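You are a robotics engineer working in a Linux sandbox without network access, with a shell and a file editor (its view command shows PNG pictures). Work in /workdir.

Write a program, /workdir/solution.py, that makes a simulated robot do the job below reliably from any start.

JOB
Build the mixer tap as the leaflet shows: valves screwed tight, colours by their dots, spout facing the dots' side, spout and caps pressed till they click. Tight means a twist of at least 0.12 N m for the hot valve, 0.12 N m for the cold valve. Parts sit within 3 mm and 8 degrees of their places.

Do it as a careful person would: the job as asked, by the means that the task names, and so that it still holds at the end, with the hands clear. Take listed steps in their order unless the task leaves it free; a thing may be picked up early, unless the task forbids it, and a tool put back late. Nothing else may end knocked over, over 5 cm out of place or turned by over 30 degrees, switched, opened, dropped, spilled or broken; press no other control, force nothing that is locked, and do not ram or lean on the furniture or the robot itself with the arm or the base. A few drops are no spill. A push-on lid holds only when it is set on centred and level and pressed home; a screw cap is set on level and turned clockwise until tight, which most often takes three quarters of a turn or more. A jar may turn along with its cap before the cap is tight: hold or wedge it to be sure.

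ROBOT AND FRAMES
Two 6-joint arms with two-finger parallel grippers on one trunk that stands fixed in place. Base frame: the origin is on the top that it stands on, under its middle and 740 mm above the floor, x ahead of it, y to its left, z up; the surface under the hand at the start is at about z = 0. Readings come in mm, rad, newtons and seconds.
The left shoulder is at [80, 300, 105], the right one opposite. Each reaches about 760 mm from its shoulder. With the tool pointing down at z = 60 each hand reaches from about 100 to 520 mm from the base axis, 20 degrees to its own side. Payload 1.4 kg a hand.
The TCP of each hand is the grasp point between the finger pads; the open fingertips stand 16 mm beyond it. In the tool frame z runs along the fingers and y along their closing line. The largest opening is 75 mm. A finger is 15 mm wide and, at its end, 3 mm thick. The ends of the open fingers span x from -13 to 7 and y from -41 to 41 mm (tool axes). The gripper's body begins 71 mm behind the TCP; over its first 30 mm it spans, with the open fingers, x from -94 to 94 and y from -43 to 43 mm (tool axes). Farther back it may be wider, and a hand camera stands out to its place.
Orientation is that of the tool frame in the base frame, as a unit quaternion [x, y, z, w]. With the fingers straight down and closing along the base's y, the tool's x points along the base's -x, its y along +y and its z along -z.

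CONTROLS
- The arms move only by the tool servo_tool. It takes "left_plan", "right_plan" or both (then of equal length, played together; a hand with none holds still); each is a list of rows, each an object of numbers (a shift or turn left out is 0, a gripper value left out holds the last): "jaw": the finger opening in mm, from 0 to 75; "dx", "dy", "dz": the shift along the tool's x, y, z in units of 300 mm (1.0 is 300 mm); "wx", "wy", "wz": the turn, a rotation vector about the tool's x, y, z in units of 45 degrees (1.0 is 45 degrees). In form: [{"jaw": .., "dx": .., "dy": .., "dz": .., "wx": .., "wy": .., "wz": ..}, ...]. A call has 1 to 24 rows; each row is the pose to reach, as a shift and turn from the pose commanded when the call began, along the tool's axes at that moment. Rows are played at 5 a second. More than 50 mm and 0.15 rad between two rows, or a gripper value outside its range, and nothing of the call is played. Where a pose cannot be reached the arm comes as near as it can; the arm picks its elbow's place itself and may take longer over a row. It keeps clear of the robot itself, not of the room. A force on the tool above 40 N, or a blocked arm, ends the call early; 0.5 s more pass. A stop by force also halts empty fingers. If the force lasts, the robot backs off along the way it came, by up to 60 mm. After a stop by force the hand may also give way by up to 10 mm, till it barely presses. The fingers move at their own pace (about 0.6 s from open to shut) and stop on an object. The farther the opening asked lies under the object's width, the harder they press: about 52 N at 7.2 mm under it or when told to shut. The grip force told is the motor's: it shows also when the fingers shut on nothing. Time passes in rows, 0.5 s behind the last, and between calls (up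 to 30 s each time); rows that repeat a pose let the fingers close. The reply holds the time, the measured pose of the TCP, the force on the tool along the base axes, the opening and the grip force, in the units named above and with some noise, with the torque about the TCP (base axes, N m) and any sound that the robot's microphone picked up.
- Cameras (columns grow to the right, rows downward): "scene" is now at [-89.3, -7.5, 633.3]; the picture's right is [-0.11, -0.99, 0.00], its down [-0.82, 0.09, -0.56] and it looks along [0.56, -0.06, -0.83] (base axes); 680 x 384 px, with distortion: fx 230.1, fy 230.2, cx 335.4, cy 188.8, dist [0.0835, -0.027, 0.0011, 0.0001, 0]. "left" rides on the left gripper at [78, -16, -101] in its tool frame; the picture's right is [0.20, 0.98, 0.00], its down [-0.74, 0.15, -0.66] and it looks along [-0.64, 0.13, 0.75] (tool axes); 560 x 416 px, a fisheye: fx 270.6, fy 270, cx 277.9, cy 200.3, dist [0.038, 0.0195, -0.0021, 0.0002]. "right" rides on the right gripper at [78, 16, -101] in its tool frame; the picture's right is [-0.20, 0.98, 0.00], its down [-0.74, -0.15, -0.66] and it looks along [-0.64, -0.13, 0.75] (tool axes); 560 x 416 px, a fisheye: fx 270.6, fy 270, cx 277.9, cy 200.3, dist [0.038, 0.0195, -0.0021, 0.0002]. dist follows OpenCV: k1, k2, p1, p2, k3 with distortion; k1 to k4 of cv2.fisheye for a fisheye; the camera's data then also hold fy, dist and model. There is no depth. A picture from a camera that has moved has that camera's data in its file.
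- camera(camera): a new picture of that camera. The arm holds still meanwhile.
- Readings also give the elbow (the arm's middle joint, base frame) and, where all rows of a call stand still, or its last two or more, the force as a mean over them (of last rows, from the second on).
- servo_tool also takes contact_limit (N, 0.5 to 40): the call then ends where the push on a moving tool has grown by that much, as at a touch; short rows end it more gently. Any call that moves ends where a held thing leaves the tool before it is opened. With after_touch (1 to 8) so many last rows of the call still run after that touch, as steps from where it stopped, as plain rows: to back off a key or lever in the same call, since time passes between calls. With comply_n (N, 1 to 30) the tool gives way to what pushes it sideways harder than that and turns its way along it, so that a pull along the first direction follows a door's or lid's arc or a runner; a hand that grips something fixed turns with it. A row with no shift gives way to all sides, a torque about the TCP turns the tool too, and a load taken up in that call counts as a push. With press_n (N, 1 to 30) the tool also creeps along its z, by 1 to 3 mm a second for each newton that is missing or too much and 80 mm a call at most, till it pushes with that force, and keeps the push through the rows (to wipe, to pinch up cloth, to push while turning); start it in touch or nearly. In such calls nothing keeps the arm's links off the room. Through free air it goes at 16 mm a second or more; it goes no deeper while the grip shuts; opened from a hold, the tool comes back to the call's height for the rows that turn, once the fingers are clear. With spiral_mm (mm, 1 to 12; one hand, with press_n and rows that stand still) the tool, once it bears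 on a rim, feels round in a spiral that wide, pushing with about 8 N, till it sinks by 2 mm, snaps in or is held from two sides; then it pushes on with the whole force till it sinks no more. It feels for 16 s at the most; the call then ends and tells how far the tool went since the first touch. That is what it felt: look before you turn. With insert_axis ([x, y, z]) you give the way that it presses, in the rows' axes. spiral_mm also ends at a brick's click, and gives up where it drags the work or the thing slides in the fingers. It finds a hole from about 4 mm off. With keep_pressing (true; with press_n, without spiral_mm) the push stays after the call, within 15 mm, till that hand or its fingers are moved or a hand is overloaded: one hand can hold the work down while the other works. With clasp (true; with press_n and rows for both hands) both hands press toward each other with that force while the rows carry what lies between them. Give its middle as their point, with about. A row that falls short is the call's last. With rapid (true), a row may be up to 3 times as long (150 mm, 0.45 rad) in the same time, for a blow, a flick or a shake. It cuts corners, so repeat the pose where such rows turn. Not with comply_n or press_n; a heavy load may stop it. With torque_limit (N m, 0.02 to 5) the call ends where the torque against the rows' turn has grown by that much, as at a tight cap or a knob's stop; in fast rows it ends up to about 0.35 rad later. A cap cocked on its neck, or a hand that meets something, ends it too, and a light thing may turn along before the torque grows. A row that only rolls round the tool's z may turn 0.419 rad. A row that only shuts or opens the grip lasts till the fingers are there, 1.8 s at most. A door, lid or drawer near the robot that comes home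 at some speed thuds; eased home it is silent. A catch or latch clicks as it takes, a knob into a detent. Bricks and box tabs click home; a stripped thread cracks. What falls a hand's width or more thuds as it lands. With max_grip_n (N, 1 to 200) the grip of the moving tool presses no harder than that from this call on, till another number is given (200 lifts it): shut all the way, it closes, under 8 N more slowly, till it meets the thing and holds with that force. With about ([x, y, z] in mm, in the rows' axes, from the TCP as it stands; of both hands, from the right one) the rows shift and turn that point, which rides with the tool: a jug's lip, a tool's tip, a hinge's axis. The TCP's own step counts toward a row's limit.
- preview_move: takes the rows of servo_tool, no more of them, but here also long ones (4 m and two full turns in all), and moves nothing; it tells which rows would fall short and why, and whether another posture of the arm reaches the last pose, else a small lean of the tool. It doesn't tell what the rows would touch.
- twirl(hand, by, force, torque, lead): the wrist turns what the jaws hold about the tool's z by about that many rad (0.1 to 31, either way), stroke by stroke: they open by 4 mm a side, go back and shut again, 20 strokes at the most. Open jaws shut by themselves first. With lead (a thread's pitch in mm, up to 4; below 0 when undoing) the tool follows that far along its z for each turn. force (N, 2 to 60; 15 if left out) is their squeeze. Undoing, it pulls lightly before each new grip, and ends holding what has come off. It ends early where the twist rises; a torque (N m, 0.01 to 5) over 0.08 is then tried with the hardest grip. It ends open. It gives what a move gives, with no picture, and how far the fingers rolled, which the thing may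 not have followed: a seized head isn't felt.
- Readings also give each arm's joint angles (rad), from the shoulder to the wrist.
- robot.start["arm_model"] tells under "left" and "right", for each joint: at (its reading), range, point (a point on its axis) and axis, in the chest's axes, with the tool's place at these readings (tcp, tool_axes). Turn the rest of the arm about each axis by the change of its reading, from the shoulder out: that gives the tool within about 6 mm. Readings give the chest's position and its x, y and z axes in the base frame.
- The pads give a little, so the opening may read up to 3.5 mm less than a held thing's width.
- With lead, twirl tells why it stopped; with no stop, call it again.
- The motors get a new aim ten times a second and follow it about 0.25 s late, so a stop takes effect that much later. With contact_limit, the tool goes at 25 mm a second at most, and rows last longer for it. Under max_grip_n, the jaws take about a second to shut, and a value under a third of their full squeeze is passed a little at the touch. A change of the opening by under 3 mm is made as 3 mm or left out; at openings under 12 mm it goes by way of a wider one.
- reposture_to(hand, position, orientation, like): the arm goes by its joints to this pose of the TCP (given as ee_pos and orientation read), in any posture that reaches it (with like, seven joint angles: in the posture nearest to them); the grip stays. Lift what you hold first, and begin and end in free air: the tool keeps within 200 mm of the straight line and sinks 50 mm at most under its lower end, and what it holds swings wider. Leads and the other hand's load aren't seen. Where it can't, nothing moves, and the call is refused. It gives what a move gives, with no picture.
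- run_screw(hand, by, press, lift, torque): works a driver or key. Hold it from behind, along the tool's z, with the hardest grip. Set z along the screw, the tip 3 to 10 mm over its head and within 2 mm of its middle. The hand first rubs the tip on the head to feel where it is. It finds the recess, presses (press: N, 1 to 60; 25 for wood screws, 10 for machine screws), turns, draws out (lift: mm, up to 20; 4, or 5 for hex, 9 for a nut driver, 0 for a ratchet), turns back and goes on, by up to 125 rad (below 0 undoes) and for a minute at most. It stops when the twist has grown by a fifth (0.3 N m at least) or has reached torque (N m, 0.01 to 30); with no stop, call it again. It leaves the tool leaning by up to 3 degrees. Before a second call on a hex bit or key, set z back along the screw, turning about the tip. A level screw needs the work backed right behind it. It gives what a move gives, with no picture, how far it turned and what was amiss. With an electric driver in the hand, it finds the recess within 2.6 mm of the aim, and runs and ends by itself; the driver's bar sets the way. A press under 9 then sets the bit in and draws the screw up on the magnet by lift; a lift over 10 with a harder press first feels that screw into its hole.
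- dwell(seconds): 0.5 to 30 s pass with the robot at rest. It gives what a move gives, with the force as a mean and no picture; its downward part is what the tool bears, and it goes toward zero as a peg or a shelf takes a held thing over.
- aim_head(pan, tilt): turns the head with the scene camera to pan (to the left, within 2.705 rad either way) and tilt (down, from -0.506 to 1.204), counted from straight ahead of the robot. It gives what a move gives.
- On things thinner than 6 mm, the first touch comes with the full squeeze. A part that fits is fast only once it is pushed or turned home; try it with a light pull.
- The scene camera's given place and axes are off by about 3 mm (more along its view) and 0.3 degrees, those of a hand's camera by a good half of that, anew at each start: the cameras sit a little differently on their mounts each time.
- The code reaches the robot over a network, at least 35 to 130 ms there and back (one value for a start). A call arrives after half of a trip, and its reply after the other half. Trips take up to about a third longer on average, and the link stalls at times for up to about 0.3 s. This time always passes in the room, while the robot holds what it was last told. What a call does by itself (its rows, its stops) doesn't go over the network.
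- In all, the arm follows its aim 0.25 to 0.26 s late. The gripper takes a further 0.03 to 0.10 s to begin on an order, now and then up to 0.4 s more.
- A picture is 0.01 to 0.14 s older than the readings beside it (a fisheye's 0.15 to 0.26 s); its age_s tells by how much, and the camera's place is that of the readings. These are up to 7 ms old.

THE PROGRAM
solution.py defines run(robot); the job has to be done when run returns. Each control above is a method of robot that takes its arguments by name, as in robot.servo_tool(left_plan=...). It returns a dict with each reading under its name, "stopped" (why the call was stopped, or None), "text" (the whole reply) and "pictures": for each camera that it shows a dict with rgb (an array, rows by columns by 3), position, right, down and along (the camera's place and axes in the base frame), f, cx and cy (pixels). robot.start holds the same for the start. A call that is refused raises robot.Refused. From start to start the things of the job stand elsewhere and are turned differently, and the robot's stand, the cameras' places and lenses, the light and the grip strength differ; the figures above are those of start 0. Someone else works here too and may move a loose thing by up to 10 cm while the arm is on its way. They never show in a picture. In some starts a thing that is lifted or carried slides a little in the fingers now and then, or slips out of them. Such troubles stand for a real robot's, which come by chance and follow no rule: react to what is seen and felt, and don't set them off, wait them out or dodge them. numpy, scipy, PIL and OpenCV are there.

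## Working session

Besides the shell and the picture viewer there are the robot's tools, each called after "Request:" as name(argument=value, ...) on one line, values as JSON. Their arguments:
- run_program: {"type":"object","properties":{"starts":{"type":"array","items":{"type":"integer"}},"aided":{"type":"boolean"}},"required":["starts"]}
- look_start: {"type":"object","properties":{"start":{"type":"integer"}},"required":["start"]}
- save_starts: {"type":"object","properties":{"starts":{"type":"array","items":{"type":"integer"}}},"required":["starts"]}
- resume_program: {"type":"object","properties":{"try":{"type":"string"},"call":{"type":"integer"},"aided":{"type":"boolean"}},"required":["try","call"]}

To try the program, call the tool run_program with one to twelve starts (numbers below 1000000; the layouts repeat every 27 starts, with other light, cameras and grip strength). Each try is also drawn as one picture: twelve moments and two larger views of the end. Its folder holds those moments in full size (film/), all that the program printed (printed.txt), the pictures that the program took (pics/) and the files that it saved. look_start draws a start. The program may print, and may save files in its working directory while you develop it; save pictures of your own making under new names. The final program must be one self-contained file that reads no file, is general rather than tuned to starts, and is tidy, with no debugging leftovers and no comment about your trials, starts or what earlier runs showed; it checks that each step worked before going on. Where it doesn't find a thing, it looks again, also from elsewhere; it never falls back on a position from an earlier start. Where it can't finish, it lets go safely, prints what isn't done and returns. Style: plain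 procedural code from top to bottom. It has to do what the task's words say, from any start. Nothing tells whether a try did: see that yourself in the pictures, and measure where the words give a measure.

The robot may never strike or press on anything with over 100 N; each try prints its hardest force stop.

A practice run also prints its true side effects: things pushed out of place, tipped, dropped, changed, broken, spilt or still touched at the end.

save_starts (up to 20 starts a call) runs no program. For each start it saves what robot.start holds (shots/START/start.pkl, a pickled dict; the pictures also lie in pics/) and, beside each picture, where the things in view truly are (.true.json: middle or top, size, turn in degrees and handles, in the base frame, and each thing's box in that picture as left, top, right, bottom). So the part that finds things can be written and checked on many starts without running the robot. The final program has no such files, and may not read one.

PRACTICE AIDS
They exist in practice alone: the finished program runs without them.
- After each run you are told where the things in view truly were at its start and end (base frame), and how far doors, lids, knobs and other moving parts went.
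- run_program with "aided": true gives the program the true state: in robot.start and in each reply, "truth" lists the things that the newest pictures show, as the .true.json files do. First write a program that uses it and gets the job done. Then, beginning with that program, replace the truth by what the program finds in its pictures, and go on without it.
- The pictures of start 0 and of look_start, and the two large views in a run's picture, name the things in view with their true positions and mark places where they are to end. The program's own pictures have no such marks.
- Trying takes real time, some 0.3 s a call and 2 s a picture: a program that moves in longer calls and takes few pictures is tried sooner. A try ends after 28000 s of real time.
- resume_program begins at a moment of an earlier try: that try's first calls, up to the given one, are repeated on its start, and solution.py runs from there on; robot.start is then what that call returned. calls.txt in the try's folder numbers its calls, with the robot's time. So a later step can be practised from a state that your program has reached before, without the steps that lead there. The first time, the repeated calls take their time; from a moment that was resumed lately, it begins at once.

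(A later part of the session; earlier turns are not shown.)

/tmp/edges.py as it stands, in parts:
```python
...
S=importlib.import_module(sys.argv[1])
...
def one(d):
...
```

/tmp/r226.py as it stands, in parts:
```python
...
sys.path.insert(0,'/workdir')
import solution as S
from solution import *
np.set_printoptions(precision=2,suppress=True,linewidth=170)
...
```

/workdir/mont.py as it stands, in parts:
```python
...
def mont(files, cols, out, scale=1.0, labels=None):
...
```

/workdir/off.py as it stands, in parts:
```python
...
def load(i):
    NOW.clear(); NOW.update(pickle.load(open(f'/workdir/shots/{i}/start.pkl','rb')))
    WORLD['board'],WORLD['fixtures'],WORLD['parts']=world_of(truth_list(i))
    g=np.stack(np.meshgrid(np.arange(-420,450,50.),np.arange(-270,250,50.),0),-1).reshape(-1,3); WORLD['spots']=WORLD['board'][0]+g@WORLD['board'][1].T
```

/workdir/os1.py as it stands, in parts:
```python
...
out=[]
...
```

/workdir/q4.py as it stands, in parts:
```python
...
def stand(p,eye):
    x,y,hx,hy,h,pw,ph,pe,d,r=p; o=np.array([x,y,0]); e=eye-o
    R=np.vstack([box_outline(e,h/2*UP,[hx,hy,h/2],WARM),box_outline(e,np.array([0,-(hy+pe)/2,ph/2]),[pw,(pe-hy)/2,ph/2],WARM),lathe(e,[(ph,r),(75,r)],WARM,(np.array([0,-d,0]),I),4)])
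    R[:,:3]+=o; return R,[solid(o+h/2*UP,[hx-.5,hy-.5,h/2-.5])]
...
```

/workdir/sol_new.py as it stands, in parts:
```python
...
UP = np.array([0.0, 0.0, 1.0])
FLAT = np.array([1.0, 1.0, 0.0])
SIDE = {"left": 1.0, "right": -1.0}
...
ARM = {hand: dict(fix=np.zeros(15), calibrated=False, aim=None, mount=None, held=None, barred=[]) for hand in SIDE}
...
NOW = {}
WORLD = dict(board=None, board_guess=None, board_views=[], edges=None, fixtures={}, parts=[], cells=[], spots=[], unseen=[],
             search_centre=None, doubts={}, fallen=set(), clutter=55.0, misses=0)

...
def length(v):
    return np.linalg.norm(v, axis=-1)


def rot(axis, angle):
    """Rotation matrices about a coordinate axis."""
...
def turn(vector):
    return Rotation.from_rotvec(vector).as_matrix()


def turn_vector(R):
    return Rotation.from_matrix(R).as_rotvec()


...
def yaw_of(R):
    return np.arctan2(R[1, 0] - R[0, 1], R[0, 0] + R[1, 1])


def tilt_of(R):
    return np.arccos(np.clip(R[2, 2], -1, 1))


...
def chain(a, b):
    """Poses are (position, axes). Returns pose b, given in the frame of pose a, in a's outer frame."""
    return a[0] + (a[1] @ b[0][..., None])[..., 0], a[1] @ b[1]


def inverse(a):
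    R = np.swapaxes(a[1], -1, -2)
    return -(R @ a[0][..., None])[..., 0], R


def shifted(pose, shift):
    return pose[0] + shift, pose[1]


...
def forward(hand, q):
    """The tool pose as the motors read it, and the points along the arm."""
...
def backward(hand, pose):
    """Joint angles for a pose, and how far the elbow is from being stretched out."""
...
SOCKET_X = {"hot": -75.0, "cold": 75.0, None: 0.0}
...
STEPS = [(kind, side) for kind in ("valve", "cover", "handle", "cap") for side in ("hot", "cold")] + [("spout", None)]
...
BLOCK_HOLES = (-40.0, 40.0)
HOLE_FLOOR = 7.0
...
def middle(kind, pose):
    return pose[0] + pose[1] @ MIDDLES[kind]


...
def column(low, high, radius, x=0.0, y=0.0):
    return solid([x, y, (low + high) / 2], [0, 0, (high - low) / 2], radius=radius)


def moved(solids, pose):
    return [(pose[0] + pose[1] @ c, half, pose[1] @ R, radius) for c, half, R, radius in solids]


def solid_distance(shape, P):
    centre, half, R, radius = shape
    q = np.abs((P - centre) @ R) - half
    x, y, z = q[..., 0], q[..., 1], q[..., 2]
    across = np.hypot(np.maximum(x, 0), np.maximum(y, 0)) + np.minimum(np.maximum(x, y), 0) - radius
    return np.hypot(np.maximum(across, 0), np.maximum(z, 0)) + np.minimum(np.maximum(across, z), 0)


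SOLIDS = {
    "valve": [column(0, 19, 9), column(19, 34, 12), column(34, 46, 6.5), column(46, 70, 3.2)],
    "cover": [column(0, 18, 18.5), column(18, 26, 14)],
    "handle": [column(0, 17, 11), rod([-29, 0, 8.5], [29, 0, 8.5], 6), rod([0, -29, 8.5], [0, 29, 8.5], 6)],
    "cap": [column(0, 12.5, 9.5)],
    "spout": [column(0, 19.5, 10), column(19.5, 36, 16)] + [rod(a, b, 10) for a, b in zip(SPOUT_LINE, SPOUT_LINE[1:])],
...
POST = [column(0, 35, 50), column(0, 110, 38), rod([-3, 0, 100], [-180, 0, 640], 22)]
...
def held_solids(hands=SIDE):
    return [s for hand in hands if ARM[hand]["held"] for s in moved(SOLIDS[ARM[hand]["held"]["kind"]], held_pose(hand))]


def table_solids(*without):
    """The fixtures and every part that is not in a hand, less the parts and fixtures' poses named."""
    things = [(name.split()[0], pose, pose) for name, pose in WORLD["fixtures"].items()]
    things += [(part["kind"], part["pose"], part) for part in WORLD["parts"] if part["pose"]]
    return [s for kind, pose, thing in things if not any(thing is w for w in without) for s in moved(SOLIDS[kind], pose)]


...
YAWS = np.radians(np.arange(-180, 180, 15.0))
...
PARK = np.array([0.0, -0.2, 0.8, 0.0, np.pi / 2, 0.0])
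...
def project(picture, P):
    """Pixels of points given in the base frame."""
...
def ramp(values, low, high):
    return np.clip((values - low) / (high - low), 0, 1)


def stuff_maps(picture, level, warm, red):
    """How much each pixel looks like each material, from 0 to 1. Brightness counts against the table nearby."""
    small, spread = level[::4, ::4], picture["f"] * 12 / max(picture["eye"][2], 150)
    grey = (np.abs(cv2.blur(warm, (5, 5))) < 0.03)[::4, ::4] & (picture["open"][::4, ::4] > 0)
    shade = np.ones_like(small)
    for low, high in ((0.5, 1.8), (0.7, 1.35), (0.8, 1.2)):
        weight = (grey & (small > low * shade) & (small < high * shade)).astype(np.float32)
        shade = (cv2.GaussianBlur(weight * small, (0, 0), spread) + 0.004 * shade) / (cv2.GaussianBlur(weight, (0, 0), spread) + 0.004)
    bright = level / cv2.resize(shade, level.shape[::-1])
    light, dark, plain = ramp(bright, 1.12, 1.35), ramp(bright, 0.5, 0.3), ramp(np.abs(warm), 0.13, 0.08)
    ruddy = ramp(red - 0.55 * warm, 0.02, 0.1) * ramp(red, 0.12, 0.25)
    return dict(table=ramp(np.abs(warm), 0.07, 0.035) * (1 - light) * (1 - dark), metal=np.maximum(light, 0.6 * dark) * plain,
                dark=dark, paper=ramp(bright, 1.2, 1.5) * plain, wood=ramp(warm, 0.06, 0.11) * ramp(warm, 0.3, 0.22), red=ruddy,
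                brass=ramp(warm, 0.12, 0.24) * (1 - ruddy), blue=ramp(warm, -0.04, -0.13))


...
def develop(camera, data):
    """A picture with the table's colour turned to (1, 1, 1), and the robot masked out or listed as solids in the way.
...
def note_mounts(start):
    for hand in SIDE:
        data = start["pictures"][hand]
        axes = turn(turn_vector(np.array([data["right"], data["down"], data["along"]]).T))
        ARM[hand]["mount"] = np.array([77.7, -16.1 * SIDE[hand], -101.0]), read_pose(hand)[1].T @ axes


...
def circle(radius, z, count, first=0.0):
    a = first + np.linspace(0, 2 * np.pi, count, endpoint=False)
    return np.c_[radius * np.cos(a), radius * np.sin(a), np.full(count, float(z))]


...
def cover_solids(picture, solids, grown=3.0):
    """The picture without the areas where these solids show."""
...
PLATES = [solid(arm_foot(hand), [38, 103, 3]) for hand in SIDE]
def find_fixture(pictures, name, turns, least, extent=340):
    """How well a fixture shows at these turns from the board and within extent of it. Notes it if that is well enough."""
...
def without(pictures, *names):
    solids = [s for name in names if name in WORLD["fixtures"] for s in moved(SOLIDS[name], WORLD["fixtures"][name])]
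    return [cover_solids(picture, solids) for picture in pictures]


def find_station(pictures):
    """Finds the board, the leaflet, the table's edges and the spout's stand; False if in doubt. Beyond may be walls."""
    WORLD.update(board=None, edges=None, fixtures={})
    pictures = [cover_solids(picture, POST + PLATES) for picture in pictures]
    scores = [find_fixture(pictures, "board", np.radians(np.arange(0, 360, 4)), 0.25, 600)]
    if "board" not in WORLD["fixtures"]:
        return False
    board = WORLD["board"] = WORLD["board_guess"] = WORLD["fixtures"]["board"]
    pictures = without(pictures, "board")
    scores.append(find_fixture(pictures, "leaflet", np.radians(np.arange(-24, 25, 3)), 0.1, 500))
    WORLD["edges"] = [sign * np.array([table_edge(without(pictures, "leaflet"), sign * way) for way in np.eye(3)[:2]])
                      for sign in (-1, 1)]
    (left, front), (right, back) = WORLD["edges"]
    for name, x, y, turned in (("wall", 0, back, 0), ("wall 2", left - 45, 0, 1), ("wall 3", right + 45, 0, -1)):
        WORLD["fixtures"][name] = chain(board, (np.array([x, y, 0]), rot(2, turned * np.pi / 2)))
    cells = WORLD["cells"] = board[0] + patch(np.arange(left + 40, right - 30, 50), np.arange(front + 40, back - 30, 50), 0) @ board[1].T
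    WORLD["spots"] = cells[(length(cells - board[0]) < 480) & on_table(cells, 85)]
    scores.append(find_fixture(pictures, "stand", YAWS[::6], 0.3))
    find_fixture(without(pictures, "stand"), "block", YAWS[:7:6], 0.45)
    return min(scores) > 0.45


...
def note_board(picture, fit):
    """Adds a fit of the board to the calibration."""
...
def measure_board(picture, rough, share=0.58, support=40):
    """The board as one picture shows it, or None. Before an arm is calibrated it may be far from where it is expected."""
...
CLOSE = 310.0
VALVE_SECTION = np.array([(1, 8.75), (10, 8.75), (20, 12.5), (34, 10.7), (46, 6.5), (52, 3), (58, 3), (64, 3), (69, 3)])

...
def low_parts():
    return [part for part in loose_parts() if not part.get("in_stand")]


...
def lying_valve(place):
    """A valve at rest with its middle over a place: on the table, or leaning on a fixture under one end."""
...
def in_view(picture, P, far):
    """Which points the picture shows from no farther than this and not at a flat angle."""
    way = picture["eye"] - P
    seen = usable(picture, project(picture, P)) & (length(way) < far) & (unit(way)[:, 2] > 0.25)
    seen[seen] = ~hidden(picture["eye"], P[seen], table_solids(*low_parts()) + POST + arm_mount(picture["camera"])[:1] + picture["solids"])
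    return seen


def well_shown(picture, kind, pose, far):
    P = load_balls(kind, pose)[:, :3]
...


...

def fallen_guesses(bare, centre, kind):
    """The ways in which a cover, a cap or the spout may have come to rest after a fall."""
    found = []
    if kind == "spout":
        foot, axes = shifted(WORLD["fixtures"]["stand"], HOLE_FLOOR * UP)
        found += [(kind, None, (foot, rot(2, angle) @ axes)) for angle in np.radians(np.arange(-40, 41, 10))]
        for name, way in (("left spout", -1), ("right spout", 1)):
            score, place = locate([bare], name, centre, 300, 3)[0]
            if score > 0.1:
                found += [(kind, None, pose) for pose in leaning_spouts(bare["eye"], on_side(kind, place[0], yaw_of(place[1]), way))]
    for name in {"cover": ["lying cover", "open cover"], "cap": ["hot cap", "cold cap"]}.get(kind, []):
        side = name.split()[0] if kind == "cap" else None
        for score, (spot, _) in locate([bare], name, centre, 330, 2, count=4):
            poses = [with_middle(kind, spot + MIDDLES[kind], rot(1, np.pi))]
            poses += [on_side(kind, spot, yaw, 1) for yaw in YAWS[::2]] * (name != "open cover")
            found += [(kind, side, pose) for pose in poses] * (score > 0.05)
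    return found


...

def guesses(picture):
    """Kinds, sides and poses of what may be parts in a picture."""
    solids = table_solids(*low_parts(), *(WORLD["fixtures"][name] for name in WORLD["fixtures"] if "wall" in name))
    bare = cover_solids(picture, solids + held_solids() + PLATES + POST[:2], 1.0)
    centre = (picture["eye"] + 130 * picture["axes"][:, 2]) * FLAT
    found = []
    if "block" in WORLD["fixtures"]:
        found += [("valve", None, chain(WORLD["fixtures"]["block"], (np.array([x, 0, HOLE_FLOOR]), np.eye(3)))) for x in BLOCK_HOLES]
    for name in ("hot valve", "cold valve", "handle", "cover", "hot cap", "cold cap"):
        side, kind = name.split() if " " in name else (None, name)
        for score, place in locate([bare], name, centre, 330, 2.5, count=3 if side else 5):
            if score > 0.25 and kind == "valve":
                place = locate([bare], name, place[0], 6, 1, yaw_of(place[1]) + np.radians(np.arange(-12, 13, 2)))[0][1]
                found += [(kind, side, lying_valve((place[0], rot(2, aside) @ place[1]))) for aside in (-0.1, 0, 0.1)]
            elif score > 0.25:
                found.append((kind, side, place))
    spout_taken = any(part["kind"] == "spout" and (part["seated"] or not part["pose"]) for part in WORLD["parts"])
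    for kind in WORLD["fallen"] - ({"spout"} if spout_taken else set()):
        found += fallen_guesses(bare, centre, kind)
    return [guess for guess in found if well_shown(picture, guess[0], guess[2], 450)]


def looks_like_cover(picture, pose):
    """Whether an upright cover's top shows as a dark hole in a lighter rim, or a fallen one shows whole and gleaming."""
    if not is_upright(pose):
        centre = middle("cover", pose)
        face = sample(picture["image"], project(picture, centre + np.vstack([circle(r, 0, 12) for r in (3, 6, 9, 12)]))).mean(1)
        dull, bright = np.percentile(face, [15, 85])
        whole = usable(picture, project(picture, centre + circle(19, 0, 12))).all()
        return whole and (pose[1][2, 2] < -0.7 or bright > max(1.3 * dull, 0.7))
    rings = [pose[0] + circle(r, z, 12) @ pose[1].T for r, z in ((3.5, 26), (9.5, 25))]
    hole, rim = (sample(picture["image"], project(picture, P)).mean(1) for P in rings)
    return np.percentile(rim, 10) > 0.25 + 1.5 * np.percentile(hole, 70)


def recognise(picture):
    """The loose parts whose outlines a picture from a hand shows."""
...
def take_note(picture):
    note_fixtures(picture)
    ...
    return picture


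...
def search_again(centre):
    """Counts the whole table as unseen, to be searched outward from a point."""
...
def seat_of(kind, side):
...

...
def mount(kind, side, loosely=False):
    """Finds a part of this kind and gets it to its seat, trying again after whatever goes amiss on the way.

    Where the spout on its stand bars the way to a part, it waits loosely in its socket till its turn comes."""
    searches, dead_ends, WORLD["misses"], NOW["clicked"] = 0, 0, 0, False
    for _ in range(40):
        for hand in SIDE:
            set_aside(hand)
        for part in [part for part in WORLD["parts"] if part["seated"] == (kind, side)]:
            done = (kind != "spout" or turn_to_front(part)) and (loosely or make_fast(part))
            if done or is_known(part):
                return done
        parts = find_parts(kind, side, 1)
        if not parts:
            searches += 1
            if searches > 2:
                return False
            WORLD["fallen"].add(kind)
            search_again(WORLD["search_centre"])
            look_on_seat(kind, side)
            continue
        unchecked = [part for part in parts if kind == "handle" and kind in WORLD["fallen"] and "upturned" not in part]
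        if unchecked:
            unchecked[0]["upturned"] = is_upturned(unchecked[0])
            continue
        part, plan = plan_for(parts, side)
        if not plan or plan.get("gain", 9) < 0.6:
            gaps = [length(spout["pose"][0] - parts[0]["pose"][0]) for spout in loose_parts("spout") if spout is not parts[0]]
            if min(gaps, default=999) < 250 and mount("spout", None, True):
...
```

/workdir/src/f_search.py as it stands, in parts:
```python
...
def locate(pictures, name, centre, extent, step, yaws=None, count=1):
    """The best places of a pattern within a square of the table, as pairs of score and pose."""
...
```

```bash
cd /workdir && cat > /tmp/stand.py <<'E'
import sys
sys.argv=[sys.argv[0],'sol_new']
exec(open('/tmp/edges.py').read().split("if __name__")[0])
_ff=S.find_fixture; KEEP={}
def ff(pictures,name,*a):
    if name=='stand': KEEP['p']=pictures
    return _ff(pictures,name,*a)
S.find_fixture=ff
def two(d):
    if not one(d): return None
    W=S.WORLD; b=W['board']; P=KEEP['p']; y=S.yaw_of(b[1]); out={}
    for name,turns in(('stand',S.YAWS[::6]),('block',S.YAWS[:7:6])):
        out[name]=[]
        for sc,r in S.locate(P,name,b[0],340,5,turns+y,4):
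            f,pose=S.locate(P,name,r[0],14,2,S.yaw_of(r[1])+np.radians(np.arange(-4,5)))[0]
            out[name].append((sc,f,((pose[0]-b[0])@b[1])[:2]))
    return d,out
if __name__=='__main__':
    last={}
    for d in sorted(glob.glob('/workdir/runs/0[5-9]*_start*')): last[int(d.split('start')[1])]=d
    with Pool(2) as p: R=[r for r in p.map(two,[last[k] for k in sorted(last)],1) if r]
    pickle.dump(R,open('/tmp/stand.pkl','wb'))
E
OMP_NUM_THREADS=1 python3 /tmp/stand.py; python3 - <<'E'
import pickle,numpy as np,os
R=pickle.load(open('/tmp/stand.pkl','rb'))
rows=[]
for d,o in R:
    def sp(name,ref,tol):
        t=[c for c in o[name] if np.abs(c[2]-ref).max()<tol]; f=[c for c in o[name] if np.abs(c[2]-ref).max()>100]
        return [max([c[k] for c in t],default=-1) for k in(0,1)]+[max([c[k] for c in f],default=-1) for k in(0,1)]
    rows.append((os.path.basename(d),*sp('stand',[201,147],15),*sp('block',[-244,86],25)))
A=np.array([r[1:] for r in rows])
print('stand true rough/fine, false rough/fine | block same'); print(np.percentile(A,[0,2,10,50,90,98,100],axis=0).round(2))
for r in sorted(rows,key=lambda r:r[2]-r[4] if r[4]>-1 else 9)[:10]: print(r[0],np.round(r[1:],2))
print([ (d,o) for d,o in R if d.endswith('226')])
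E
```

```text
stand true rough/fine, false rough/fine | block same
[[-1.   -1.   -1.   -1.    0.49  0.54 -1.   -1.  ]
 [ 0.57  0.65 -1.   -1.    0.53  0.58 -1.   -1.  ]
 [ 0.61  0.69 -1.   -1.    0.58  0.63 -1.   -1.  ]
 [ 0.68  0.76  0.44  0.5   0.69  0.73  0.48  0.58]
 [ 0.72  0.79  0.52  0.59  0.74  0.82  0.56  0.66]
 [ 0.74  0.83  0.6   0.7   0.81  0.88  0.58  0.68]
 [ 0.76  0.85  0.62  0.73  0.83  0.9   0.59  0.69]]
084_start226 [-1.   -1.    0.51  0.59  0.66  0.69 -1.   -1.  ]
083_start220 [0.53 0.6  0.43 0.54 0.7  0.76 0.4  0.53]
052_start43 [0.69 0.77 0.62 0.7  0.77 0.83 0.51 0.6 ]
076_start151 [0.74 0.8  0.61 0.72 0.8  0.87 0.5  0.65]
051_start37 [ 0.59  0.66  0.53  0.58  0.69  0.72 -1.   -1.  ]
075_start145 [ 0.62  0.69  0.57  0.61  0.73  0.75 -1.   -1.  ]
080_start178 [0.73 0.81 0.61 0.73 0.8  0.87 0.52 0.65]
073_start124 [0.71 0.78 0.57 0.69 0.8  0.86 0.49 0.62]
073_start125 [ 0.51  0.57  0.42  0.48  0.6   0.62 -1.   -1.  ]
053_start16 [0.73 0.8  0.61 0.7  0.82 0.86 0.5  0.64]
[('/workdir/runs/084_start226', {'stand': [(0.5057026147842407, 0.5806145668029785, array([-188.00523719,   74.51195065])), (0.49961400032043457, 0.5788798332214355, array([-279.24514135,   75.04099568])), (0.4874221682548523, 0.5863610506057739, array([-186.59123902,   74.53663208])), (0.46829262375831604, 0.5388368368148804, array([-252.35449467,   74.09594468]))], 'block': [(0.6577184200286865, 0.6885226964950562, array([-246.20129506,   86.22599556])), (0.5829125046730042, 0.6690151691436768, array([-244.73793403,   83.42268065])), (0.3919723331928253, 0.5595200657844543, array([-226.1831878 ,   73.84555204])), (0.3881130814552307, 0.6660292148590088, array([-250.34456385,   80.49595859]))]})]
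```

```bash
cd /workdir && python3 - <<'E'
p='src/h_survey.py'; s=open(p).read()
s=s.replace('''def find_station(pictures):
''','''def find_holders(pictures):
    """How well the spout's stand shows. The valve block looks much like it, so each is sought first in turn."""
    searches, others, pairs = [("stand", YAWS[::6], 0.3), ("block", YAWS[:7:6], 0.45)], WORLD["fixtures"], []
    for order in (searches, searches[::-1]):
        WORLD["fixtures"] = dict(others)
        scores = {name: find_fixture(without(pictures, "stand", "block"), name, turns, least) for name, turns, least in order}
        pairs.append((scores, WORLD["fixtures"]))
    scores, WORLD["fixtures"] = max(pairs, key=lambda pair: sum(pair[0].values()))
    return scores["stand"]


def find_station(pictures):
''')
s=s.replace('''    scores.append(find_fixture(pictures, "stand", YAWS[::6], 0.3))
    find_fixture(without(pictures, "stand"), "block", YAWS[:7:6], 0.45)
    return min(scores) > 0.45
''','''    return min(*scores, find_holders(pictures)) > 0.45
''')
open(p,'w').write(s)
E
cat src/*.py > sol_new.py; OMP_NUM_THREADS=1 python3 /tmp/edges.py sol_new /tmp/e_new.pkl 2 > /tmp/e_new.txt; python3 /tmp/cmp.py; grep start226 /tmp/e_new.txt; python3 - <<'E'
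import pickle,numpy as np,os
A=dict(pickle.load(open('/tmp/e_old.pkl','rb')));B=dict(pickle.load(open('/tmp/e_new.pkl','rb')))
print([(os.path.basename(d),A[d][4:],B[d][4:]) for d in A if A[d][5] is None or max(np.abs(A[d][k]-B[d][k]).max() for k in(4,5))>0])
E
sed -i 's/import solution as S/import sol_new as S/; s/from solution import/from sol_new import/' /tmp/r226.py; cat >> /tmp/r226.py <<'E'
ims=[]
for m in('wood','table'):
    ims+=[cv2.cvtColor((p['stuff'][m]*255).astype(np.uint8),cv2.COLOR_GRAY2BGR) for p in pics]
mont(ims,3,'/tmp/w226.png',0.9)
print(find_holders(without([cover_solids(p,POST+PLATES) for p in pics],'board')))
E
python3 /tmp/r226.py | tail -6
```

```text
old 195 [[-693. -399.  153.  453.]
 [-688. -375.  645.  459.]
 [-681. -369.  675.  471.]
 [-663. -363.  681.  477.]
 [-663. -363.  681.  483.]]
   084_start226 (True, array([-681., -369.,  153.,  471.]), array([-188.,   75.]), None)
new 195 [[-693. -399.  645.  453.]
 [-688. -375.  650.  459.]
 [-681. -369.  675.  471.]
 [-663. -363.  681.  477.]
 [-663. -363.  681.  483.]]
   084_start226 (False, array([-681., -369.,  669.,  471.]), array([204., 135.]), array([-246.,   86.]))
changed [('084_start226', array([-681., -369.,  153.,  471.]), array([-681., -369.,  669.,  471.]))]
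084_start226 False 3 [-681. -369.  669.  471.] size 1350 840 feet gap [691.  96. 242. 312.] [204. 135.] [-246.   86.]
[('084_start226', (array([-188.,   75.]), None), (array([204., 135.]), array([-246.,   86.])))]
[ 0.   -0.2   0.8  -0.    1.57  0.  ]
False [array([-681., -369.]), array([669., 471.])] {'board': (array([257., 111.,   0.]), np.float64(-136.0)), 'leaflet': (array([ 510., -112.,    0.]), np.float64(-136.99999999999997)), 'wall': (array([ 584.18, -227.81,    0.  ]), np.float64(-136.0)), 'wall 2': (array([779.24, 615.32,   0.  ]), np.float64(-45.999999999999986)), 'wall 3': (array([-256.61, -384.99,    0.  ]), np.float64(134.0)), 'block': (array([494., 220.,   0.]), np.float64(47.00000000000002)), 'stand': (array([ 204., -128.,    0.]), np.float64(-140.0))}
[141.42 138.26 145.65]
[143.59 140.64 148.3 ]
[142.86 140.2  147.88]
0.2432696372270584
```

View /tmp/w226.png

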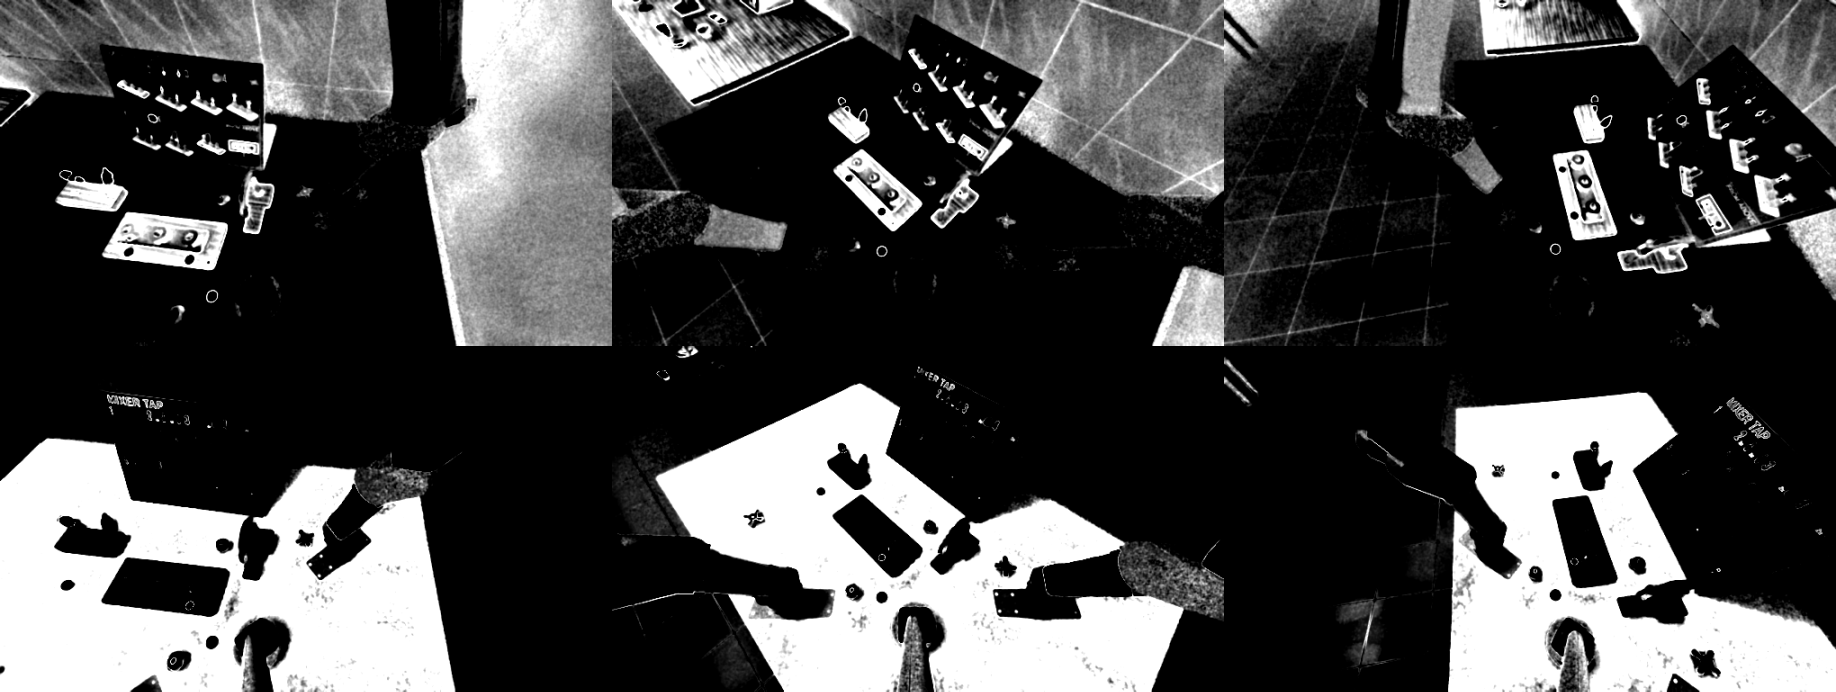

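```bash
cd /workdir && cat > /tmp/st2.py <<'E'
import pickle,numpy as np,os
R=pickle.load(open('/tmp/stand.pkl','rb'))
rows=[];pos=[]
for d,o in R:
    def sp(name,ref,tol):
        t=[c for c in o[name] if np.abs(c[2]-ref).max()<tol]; f=[c for c in o[name] if np.abs(c[2]-ref).max()>100]
        if t and name=='stand': pos.append(t[0][2])
        return [max([c[k] for c in t],default=-1) for k in(0,1)]+[max([c[k] for c in f],default=-1) for k in(0,1)]
    rows.append((os.path.basename(d),*sp('stand',[201,147],15),*sp('block',[-244,86],25)))
A=np.array([r[1:] for r in rows])
print('stand true rough/fine, false rough/fine | block same'); print(np.percentile(A,[0,2,10,50,90,98,100],axis=0).round(2))
print('stand pos',np.mean(pos,0),np.std(pos,0),np.min(pos,0),np.max(pos,0))
for r in sorted(rows,key=lambda r:r[2]-r[4] if r[4]>-1 else 9)[:4]+[r for r in rows if r[0].endswith('226')]: print(r[0],np.round(r[1:],2))
E
python3 /tmp/st2.py | grep pos
python3 - <<'E'
p='/workdir/src/e_picture.py'; s=open(p).read()
s=s.replace('''    return dict(table=ramp(np.abs(warm), 0.07, 0.035) * (1 - light) * (1 - dark), metal=np.maximum(light, 0.6 * dark) * plain,
                dark=dark, paper=ramp(bright, 1.2, 1.5) * plain, wood=ramp(warm, 0.06, 0.11) * ramp(warm, 0.3, 0.22), red=ruddy,
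                brass=ramp(warm, 0.12, 0.24) * (1 - ruddy), blue=ramp(warm, -0.04, -0.13))
''','''    warmest = 0.3 if picture["camera"] in SIDE else 0.42
    return dict(table=ramp(np.abs(warm), 0.07, 0.035) * (1 - light) * (1 - dark), metal=np.maximum(light, 0.6 * dark) * plain,
                dark=dark, paper=ramp(bright, 1.2, 1.5) * plain, wood=ramp(warm, 0.06, 0.11) * ramp(warm, warmest, warmest - 0.08),
                red=ruddy, brass=ramp(warm, 0.12, 0.24) * (1 - ruddy), blue=ramp(warm, -0.04, -0.13))
''')
open(p,'w').write(s)
E
cat src/*.py > sol_new.py; sed -i "s/if name=='stand': KEEP\['p'\]=pictures/if name=='stand' and 'block' not in S.WORLD['fixtures']: KEEP['p']=pictures/" /tmp/stand.py; OMP_NUM_THREADS=1 python3 /tmp/stand.py; python3 /tmp/st2.py; OMP_NUM_THREADS=1 python3 /tmp/edges.py sol_new /tmp/e_new.pkl 2 > /tmp/e_new.txt; python3 /tmp/cmp.py | cut -c1-300
```

```text
stand pos [201.50785461 146.9817512 ] [2.86930039 3.30572184] [190.21172414 139.45283431] [207.51682885 161.07917408]
stand true rough/fine, false rough/fine | block same
[[ 0.61  0.67 -1.   -1.    0.51  0.57 -1.   -1.  ]
 [ 0.63  0.67 -1.   -1.    0.56  0.61 -1.   -1.  ]
 [ 0.66  0.73 -1.   -1.    0.6   0.64 -1.   -1.  ]
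 [ 0.71  0.77  0.47  0.52  0.7   0.74  0.51  0.6 ]
 [ 0.74  0.8   0.55  0.61  0.75  0.83  0.58  0.67]
 [ 0.75  0.83  0.63  0.72  0.82  0.88  0.6   0.69]
 [ 0.77  0.85  0.67  0.75  0.83  0.9   0.61  0.7 ]]
stand pos [201.65123963 146.30537292] [3.11359648 3.22496694] [190.21172414 138.43553421] [209.30360723 161.07917408]
052_start43 [0.7  0.77 0.67 0.75 0.77 0.83 0.51 0.6 ]
076_start151 [0.74 0.8  0.64 0.74 0.81 0.86 0.51 0.65]
080_start178 [0.73 0.81 0.64 0.75 0.8  0.87 0.52 0.65]
051_start37 [ 0.61  0.67  0.56  0.6   0.71  0.75 -1.   -1.  ]
084_start226 [0.71 0.79 0.54 0.6  0.69 0.69 0.44 0.52]
old 195 [[-693. -399.  153.  453.]
 [-688. -375.  645.  459.]
 [-681. -369.  675.  471.]
 [-663. -363.  681.  477.]
 [-663. -363.  681.  483.]]
   084_start226 (True, array([-681., -369.,  153.,  471.]), array([-188.,   75.]), None)
new 195 [[-693. -399.  645.  453.]
 [-688. -375.  650.  459.]
 [-681. -369.  675.  471.]
 [-663. -363.  681.  477.]
 [-663. -363.  681.  483.]]
changed [('084_start226', array([-681., -369.,  153.,  471.]), array([-675., -363.,  669.,  459.])), ('084_start228', array([-681., -369.,  657.,  465.]), array([-681., -369.,  651.,  465.]))]
```

```bash
cd /workdir && python3 - <<'E'
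p='/workdir/src/j_find.py'; s=open(p).read()
old=s[s.index('def guesses(picture):'):s.index('def looks_like_cover')]
new='''def plain_guesses(bare, centre, extent=330):
    """Valves lying, and the other small parts standing, around a point."""
    found = []
    for name in ("hot valve", "cold valve", "handle", "cover", "hot cap", "cold cap"):
        side, kind = name.split() if " " in name else (None, name)
        for score, place in locate([bare], name, centre, extent, 2.5, count=3 if side else 5):
            if score > 0.25 and kind == "valve":
                place = locate([bare], name, place[0], 6, 1, yaw_of(place[1]) + np.radians(np.arange(-12, 13, 2)))[0][1]
                found += [(kind, side, lying_valve((place[0], rot(2, aside) @ place[1]))) for aside in (-0.1, 0, 0.1)]
            elif score > 0.25:
                found.append((kind, side, place))
    return found


def perched_guesses(picture, solids, name):
    """Parts that have fallen onto a wooden fixture, sought as if its top were the table."""
    top, found = moved(SOLIDS[name], WORLD["fixtures"][name])[0], []
    level, stuff = 2 * top[0][2], picture["stuff"]
    higher = [shape for shape in solids if shape[0][2] > 13.5]
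    bare = cover_solids(picture, higher + moved(MARKS, WORLD["board"]), 1.0)
    bare.update(eye=picture["eye"] - level * UP, stuff=dict(stuff, table=np.maximum(stuff["table"], stuff["wood"])))
    if length(top[0] - picture["eye"]) < 330:
        found = plain_guesses(bare, top[0] * FLAT, top[1][0] + 10) + fallen_guesses(bare, top[0] * FLAT, WORLD["lost"], top[1][0] + 10)
    return [(kind, side, pose if kind == "valve" else shifted(pose, level * UP)) for kind, side, pose in found
            if kind == WORLD["lost"] and solid_distance(top, middle(kind, pose) * FLAT + 5 * UP) < 0]


def guesses(picture):
    """Kinds, sides and poses of what may be parts in a picture."""
    fixtures = WORLD["fixtures"]
    solids = table_solids(*low_parts(), *(fixtures[name] for name in fixtures if "wall" in name)) + held_solids()
    bare = cover_solids(picture, solids + PLATES + POST[:2], 1.0)
    centre = (picture["eye"] + 130 * picture["axes"][:, 2]) * FLAT
    found = []
    if "block" in fixtures:
        found += [("valve", None, chain(fixtures["block"], (np.array([x, 0, HOLE_FLOOR]), np.eye(3)))) for x in BLOCK_HOLES]
    found += plain_guesses(bare, centre)
    spout_taken = any(part["kind"] == "spout" and (part["seated"] or not part["pose"]) for part in WORLD["parts"])
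    for kind in WORLD["fallen"] - ({"spout"} if spout_taken else set()):
        found += fallen_guesses(bare, centre, kind)
    for name in ("block", "stand", "board") if WORLD["lost"] not in (None, "spout") else ():
        found += perched_guesses(picture, solids, name) if name in fixtures else []
    return [guess for guess in found if well_shown(picture, guess[0], guess[2], 450)]


'''
s=s.replace(old,new)
s=s.replace('def fallen_guesses(bare, centre, kind):','def fallen_guesses(bare, centre, kind, extent=330):')
s=s.replace('in locate([bare], name, centre, 330, 2, count=4)','in locate([bare], name, centre, extent, 2, count=4)')
s=s.replace('''VALVE_SECTION =''','''MARKS = [column(14, 15, 9, SOCKET_X[side], -41) for side in ("hot", "cold")]
VALVE_SECTION =''',1)
open(p,'w').write(s)
p='/workdir/src/a_kin.py'; s=open(p).read()
s=s.replace('fallen=set(), clutter','fallen=set(), lost=None, clutter'); open(p,'w').write(s)
p='/workdir/src/l_mount.py'; s=open(p).read()
s=s.replace('''    searches, dead_ends, WORLD["misses"], NOW["clicked"] = 0, 0, 0, False
''','''    searches, dead_ends, WORLD["misses"], WORLD["lost"], NOW["clicked"] = 0, 0, 0, None, False
''')
s=s.replace('''            WORLD["fallen"].add(kind)
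            search_again(WORLD["search_centre"])
''','''            WORLD["fallen"].add(kind)
            WORLD["lost"] = kind
            search_again(WORLD["search_centre"])
''')
open(p,'w').write(s)
E
diff src_084/l_mount.py src/l_mount.py; cat src/*.py > sol_new.py; python3 -m pyflakes sol_new.py
cat > /tmp/r230.py <<'E'
import sys,pickle,json,cv2,glob,os,numpy as np
sys.path.insert(0,'/workdir')
import sol_new as S
from sol_new import *
from scipy.spatial.transform import Rotation as Ro
np.set_printoptions(precision=1,suppress=True,linewidth=170)
D='/workdir/runs/084_start230/pics/'
st=pickle.load(open('/workdir/shots/230/start.pkl','rb'))
NOW.update(st); note_mounts(st)
def setq(hand,q):
    p=forward(hand,q)[0]
    NOW[hand+'_joint angles']=list(q[:2])+[0]+list(q[2:]); NOW[hand+'_ee_pos']=p[0]; NOW[hand+'_orientation']=Ro.from_matrix(p[1]).as_quat()
def load(n):
    cam=n.split('_')[1]
    d=json.load(open(D+n+'.json')); d['rgb']=cv2.imread(D+n+'.png')[...,::-1]
    for h in SIDE: setq(h,PARK)
    if cam in SIDE:
        pose=chain((np.array(d['position']),turn(turn_vector(np.array([d['right'],d['down'],d['along']]).T))),inverse(ARM[cam]['mount']))
        setq(cam,backward(cam,pose)[0])
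    return develop(cam,d)
NAMES=sorted([os.path.basename(f)[:-4] for f in glob.glob(D+'*.png')],key=lambda n:int(n.split('_')[0]))
num=lambda n:int(n.split('_')[0])
if __name__=='__main__':
    for h in SIDE: setq(h,PARK)
    print(find_station([load(n) for n in NAMES[3:6]]))
    WORLD["parts"].append(dict(kind="spout", side=None, pose=shifted(WORLD["fixtures"]["stand"], HOLE_FLOOR * UP),seated=False, in_stand=True, range=0))
    pics=[]
    for hand in SIDE:
        good=0
        for n in [n for n in NAMES[6:22] if hand in n]:
            p=load(n); pics.append(p); fit=measure_board(p,good<4)
            if fit: note_board(p,fit); good+=1
        ARM[hand]['calibrated']=True; print(hand,good)
    search_again(WORLD['board'][0])
    for note in(place_camera,note_fixtures,note_parts):
        for p in pics: note(p)
    for n in NAMES[22:42]: take_note(load(n))
    print([(p['kind'],p['side'],middle(p['kind'],p['pose'])) for p in WORLD['parts']],WORLD['board'][0],WORLD['fixtures']['block'][0])
    WORLD['parts']=[p for p in WORLD['parts'] if p['kind'] in('cap','spout')]
    for kind,side in STEPS[:5]: WORLD['parts'].append(dict(kind=kind,side=side if kind=='valve' else None,pose=seat_of(kind,side),seated=(kind,side),clicked=False,range=0))
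    WORLD['clutter']=26.
    pickle.dump((ARM,WORLD),open('/workdir/st230.pkl','wb'))
E
python3 /tmp/r230.py
cat > /tmp/p230.py <<'E'
sys_argv=__import__('sys').argv
exec(open('/tmp/r230.py').read().split("if __name__")[0])
import time
A,W=pickle.load(open('/workdir/st230.pkl','rb')); ARM.update(A); WORLD.update(W)
for kind in sys_argv[1].split(','):
  WORLD['lost']=kind; WORLD['fallen']={kind}; t=time.time()
  for n in [n for n in NAMES if int(sys_argv[2])<=num(n)<=int(sys_argv[3]) and 'left' in n]:
    p=load(n); d=length(p['eye']-[585,241,36])
    r=[(q['kind'],q['side'],middle(q['kind'],q['pose']).round().tolist(),round(np.degrees(tilt_of(q['pose'][1])))) for q in recognise(p) if middle(q['kind'],q['pose'])[2]>16 or q['kind']!='cap']
    shown=in_view(p,np.array([[585,241,44.]]),450)[0]
    if r or shown: print(kind,n,'d%d'%d,shown,r)
  print(time.time()-t)
E
python3 /tmp/p230.py handle 603 880
```

```text
478c478
<     searches, dead_ends, WORLD["misses"], NOW["clicked"] = 0, 0, 0, False
---
>     searches, dead_ends, WORLD["misses"], WORLD["lost"], NOW["clicked"] = 0, 0, 0, None, False
491a492
>             WORLD["lost"] = kind
True
left 8
right 8
[('spout', None, array([ 266.3, -110.6,   87. ])), ('valve', 'hot', array([450.2, 126.2,  14.5])), ('cover', None, array([180.3, 173. ,  13.2])), ('valve', 'cold', array([602.8, 130.3,  10.5])), ('cap', 'cold', array([428.5, 336.7,   5.9])), ('handle', None, array([ 140.1, -167.4,    8.2])), ('cap', 'hot', array([ 106.4, -108. ,    6.2])), ('cover', None, array([642.2, 182.8,  13. ]))] [327.7 113.7   0. ] [568.  226.6  -0. ]
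handle 605_left d246 True [('handle', None, [587.0, 242.0, 34.0], 0)]
handle 607_left d263 True [('handle', None, [587.0, 242.0, 34.0], 0)]
handle 609_left d252 True [('handle', None, [587.0, 241.0, 34.0], 0)]
handle 611_left d262 True [('handle', None, [588.0, 241.0, 34.0], 0)]
handle 613_left d251 True [('handle', None, [586.0, 241.0, 35.0], 0)]
handle 615_left d216 True [('handle', None, [587.0, 245.0, 35.0], 0)]
handle 626_left d240 True [('handle', None, [586.0, 241.0, 34.0], 0)]
handle 628_left d212 True [('handle', None, [586.0, 240.0, 34.0], 0)]
handle 631_left d331 True []
handle 637_left d165 True [('handle', None, [589.0, 242.0, 35.0], 0)]
handle 643_left d252 True [('handle', None, [587.0, 243.0, 34.0], 0)]
handle 651_left d209 True []
handle 655_left d218 True [('handle', None, [586.0, 244.0, 35.0], 0)]
handle 657_left d368 True []
handle 828_left d248 True [('handle', None, [588.0, 243.0, 34.0], 0)]
handle 831_left d219 True [('handle', None, [588.0, 242.0, 35.0], 0)]
handle 834_left d233 True [('handle', None, [586.0, 243.0, 34.0], 0)]
handle 836_left d229 True [('handle', None, [587.0, 242.0, 34.0], 0)]
handle 839_left d208 True [('handle', None, [588.0, 244.0, 35.0], 0)]
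handle 844_left d250 True [('handle', None, [589.0, 240.0, 34.0], 0)]
handle 847_left d210 True [('handle', None, [587.0, 242.0, 34.0], 0)]
handle 849_left d227 True [('handle', None, [588.0, 244.0, 34.0], 0)]
handle 852_left d370 True []
handle 857_left d271 False [('cover', None, [448.0, 307.0, 13.0], 0)]
handle 870_left d212 True []
24.701437950134277
python3.13: No module named pyflakes
```

```bash
cd /workdir && cat > /tmp/fp.py <<'E'
import sys,pickle,cv2,glob,os,numpy as np,time
sys.path.insert(0,'/workdir')
import sol_new as S
from sol_new import *
from multiprocessing import Pool
cv2.setNumThreads(1)
def shots(d):
    with open(d+'/shots.pkl','rb') as f:
        while True:
            try: yield pickle.load(f)
            except EOFError: return
def pic(s):
    NOW.update(s['now']); ARM.update(s['arm']); WORLD.update(s['world'])
    d=dict(s['data']); d['rgb']=cv2.imdecode(d.pop('jpg'),1); return develop(s['camera'],d)
def one(d):
    out=[];n=0
    L=[s for s in shots(d) if s['camera'] in SIDE and 'look_at' in s['tag'] and not any(s['arm'][h]['held'] for h in SIDE)]
    for s in L[::max(1,len(L)//int(sys.argv[1]))]:
        p=pic(s); n+=1
        for kind in('valve','cover','handle','cap'):
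            WORLD['lost']=kind; WORLD['fallen']=set()
            fixtures=WORLD['fixtures']
            solids = table_solids(*low_parts(), *(fixtures[name] for name in fixtures if "wall" in name)) + held_solids()
            G=[g for name in('block','stand','board') if name in fixtures for g in perched_guesses(p,solids,name) if well_shown(p,g[0],g[2],450)]
            S.guesses=lambda picture:G
            for q in recognise(p):
                m=middle(q['kind'],q['pose']); loc=chain(inverse(WORLD['board']),(m,np.eye(3)))[0].round()
                near=min([length(middle(o['kind'],o['pose'])-m) for o in WORLD['parts'] if o['pose'] and o['kind']==kind],default=999)
                im=np.ascontiguousarray(p['rgb'][...,::-1]); uv=project(p,m).astype(int); cv2.circle(im,tuple(map(int,uv)),25,(0,255,0),1)
                out.append((os.path.basename(d),s['call'],kind,q['side'],loc,round(np.degrees(tilt_of(q['pose'][1]))),round(near),im))
    return n,out
if __name__=='__main__':
    with Pool(2) as P: R=P.map(one,sorted(glob.glob('/workdir/runs/08[01]_start*'))[:int(sys.argv[2])],1)
    print('pictures',sum(r[0] for r in R)); O=[o for r in R for o in r[1]]
    for o in O: print(*o[:-1])
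    from mont import mont
    if O: mont([o[-1] for o in O[:20]],5,'/tmp/fp.png',0.65,['%s %s'%(o[2],o[5]) for o in O[:20]])
E
time OMP_NUM_THREADS=1 python3 /tmp/fp.py 10 24
```

```text
pictures 309
080_start173 382 cover None [197. 139.  44.] 90 188
080_start173 583 cap cold [ 76. -42.  24.] 90 98
080_start173 589 cap hot [-76. -42.  21.] 180 100
080_start174 60 cap hot [-70. -44.  24.] 90 361
080_start174 841 cap hot [-74. -41.  21.] 180 100
080_start175 93 cap hot [-75. -41.  21.] 180 341
080_start175 104 cap cold [ 78. -43.  21.] 180 275
080_start175 714 cap cold [ 77. -40.  21.] 180 100
080_start175 795 cap cold [ 77. -40.  21.] 180 100
080_start176 106 cover None [ 78. -29.  33.] 90 120
080_start176 565 cover None [211. 146.  44.] 90 202
080_start176 698 cap cold [ 76. -41.  21.] 180 100
080_start176 770 cap cold [ 76. -40.  21.] 180 100
080_start177 121 cover None [-75. -49.  33.] 90 107
080_start177 121 cap cold [ 78. -48.  24.] 90 209
080_start177 624 cap hot [-77. -43.  21.] 180 101
080_start177 766 cap cold [ 76. -38.  21.] 180 99
080_start178 63 cap cold [ 71. -38.  24.] 90 214
080_start178 73 cap cold [ 65. -33.  21.] 180 220
080_start178 664 cover None [ 59. -14.  33.] 91 47
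080_start178 664 handle None [ 65. -24.  23.] 0 78
080_start178 664 cap hot [-78. -42.  21.] 180 101
080_start178 811 cap cold [ 74. -43.  21.] 180 101
080_start178 818 cap hot [-75. -42.  21.] 180 101
080_start179 519 cover None [-111.  -31.   33.] 90 64
080_start179 519 cap cold [ 72. -41.  24.] 90 176
080_start179 570 cap cold [ 75. -40.  21.] 180 100
080_start179 572 cap hot [-70. -39.  24.] 90 97
080_start179 572 cap cold [ 75. -40.  21.] 180 100
080_start179 661 cap cold [ 75. -43.  21.] 180 101
080_start179 719 cap cold [ 77. -40.  21.] 180 100
080_start179 721 cap cold [ 75. -40.  21.] 180 100
080_start180 68 cap hot [-76. -45.  21.] 180 377
080_start180 87 cap hot [-73. -45.  21.] 180 382
080_start180 595 cap hot [-75. -42.  21.] 180 100
080_start180 743 cap cold [ 78. -38.  21.] 180 99
080_start180 743 cap hot [-69. -37.  21.] 180 99
080_start180 768 cap cold [ 79. -38.  21.] 180 99
080_start181 77 cap cold [ 72. -41.  24.] 90 562
080_start181 644 cap cold [ 76. -40.  21.] 180 100
080_start181 644 cap hot [-69. -41.  24.] 90 97
080_start181 720 cap cold [ 76. -41.  21.] 180 100
080_start182 63 cap cold [ 74. -43.  21.] 180 184
080_start182 68 cap cold [ 76. -44.  21.] 180 182
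080_start182 73 cap cold [ 82. -46.  24.] 90 177
080_start183 94 cover None [189. 156.  44.] 90 145
080_start183 771 cap cold [ 75. -39.  21.] 180 100
080_start184 98 cap hot [-79. -40.  24.] 90 450
080_start184 671 cover None [191. 144.  45.] 90 188
080_start184 697 cap cold [ 76. -40.  21.] 180 100
080_start184 774 cap hot [-75. -43.  21.] 180 101
081_start185 537 cap hot [-75. -40.  21.] 180 100
081_start185 577 cap cold [ 76. -42.  21.] 180 101
081_start185 671 cap cold [ 74. -41.  21.] 180 101
081_start185 673 cap cold [ 74. -42.  21.] 180 101
081_start185 678 cap hot [-76. -41.  21.] 180 100
081_start186 72 cover None [-178.   76.   44.] 90 250
081_start186 83 cap cold [ 73. -41.  21.] 180 346
081_start187 589 cap hot [-74. -41.  21.] 180 100
081_start187 639 cap cold [ 76. -39.  21.] 180 99
081_start187 723 cap hot [-73. -42.  21.] 180 101
081_start187 728 cap cold [ 75. -39.  21.] 180 99
081_start187 750 cap cold [ 78. -40.  21.] 180 100
081_start187 750 cap hot [-70. -39.  21.] 180 99
081_start188 599 cap hot [-75. -40.  21.] 180 100
081_start188 646 cap cold [ 76. -41.  21.] 180 100
081_start188 646 cap hot [-68. -40.  24.] 90 97
081_start188 730 cap hot [-74. -41.  21.] 180 100
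081_start188 730 cap cold [ 73. -43.  21.] 180 101
081_start188 746 cap hot [-76. -44.  21.] 180 101
081_start188 770 cap cold [ 75. -40.  21.] 180 100
081_start189 619 cap hot [-75. -40.  21.] 180 100
081_start189 739 cap hot [-74. -41.  21.] 180 100
081_start189 744 cap cold [ 78. -40.  21.] 180 100
081_start190 87 cap hot [-80. -39.  24.] 90 337
081_start190 112 cover None [100. -17.  33.] 90 190
081_start190 112 cap cold [ 81. -38.  21.] 0 498
081_start190 608 cap hot [-76. -41.  21.] 180 100
081_start190 748 cap hot [-75. -43.  21.] 180 101
081_start191 777 cap cold [ 75. -40.  21.] 180 100
081_start191 791 cap hot [-68. -40.  24.] 90 97
081_start191 808 cap cold [ 75. -40.  21.] 180 100
081_start191 810 cap cold [ 76. -39.  21.] 180 100
081_start192 73 cap hot [-78. -36.  21.] 180 999
081_start192 94 cap cold [ 73. -43.  21.] 180 511
081_start192 749 cap hot [-76. -42.  21.] 180 100
081_start192 749 cap cold [ 69. -41.  24.] 90 98
081_start192 778 cap cold [ 75. -39.  21.] 180 100
081_start193 76 cap cold [ 70. -34.  24.] 90 239
081_start193 710 cover None [-74. -38.  33.] 90 56
081_start193 710 cap cold [ 76. -40.  21.] 180 100
081_start193 774 cover None [-108.  -26.   33.] 90 60
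081_start193 779 cap cold [ 78. -43.  24.] 90 98
081_start194 659 cap cold [ 77. -39.  21.] 180 99
081_start194 781 cap hot [-75. -41.  21.] 180 100
081_start195 567 cap hot [-75. -41.  21.] 180 100
081_start195 622 cap cold [ 77. -39.  21.] 180 99
081_start195 705 cap cold [ 77. -40.  21.] 180 100
081_start195 722 cap cold [ 76. -41.  21.] 180 100
081_start195 730 cap hot [-73. -41.  21.] 180 100
081_start196 80 cap cold [ 75. -41.  24.] 90 308
081_start196 88 cover None [ 72. -31.  33.] 90 98
081_start196 88 cap cold [ 80. -40.  24.] 90 303
081_start196 538 cap hot [-75. -42.  21.] 180 101
081_start196 687 cap hot [-76. -43.  21.] 180 101
081_start196 692 cap cold [ 76. -39.  21.] 180 99
real	3m9.120s
user	6m0.720s
sys	0m0.864s
```

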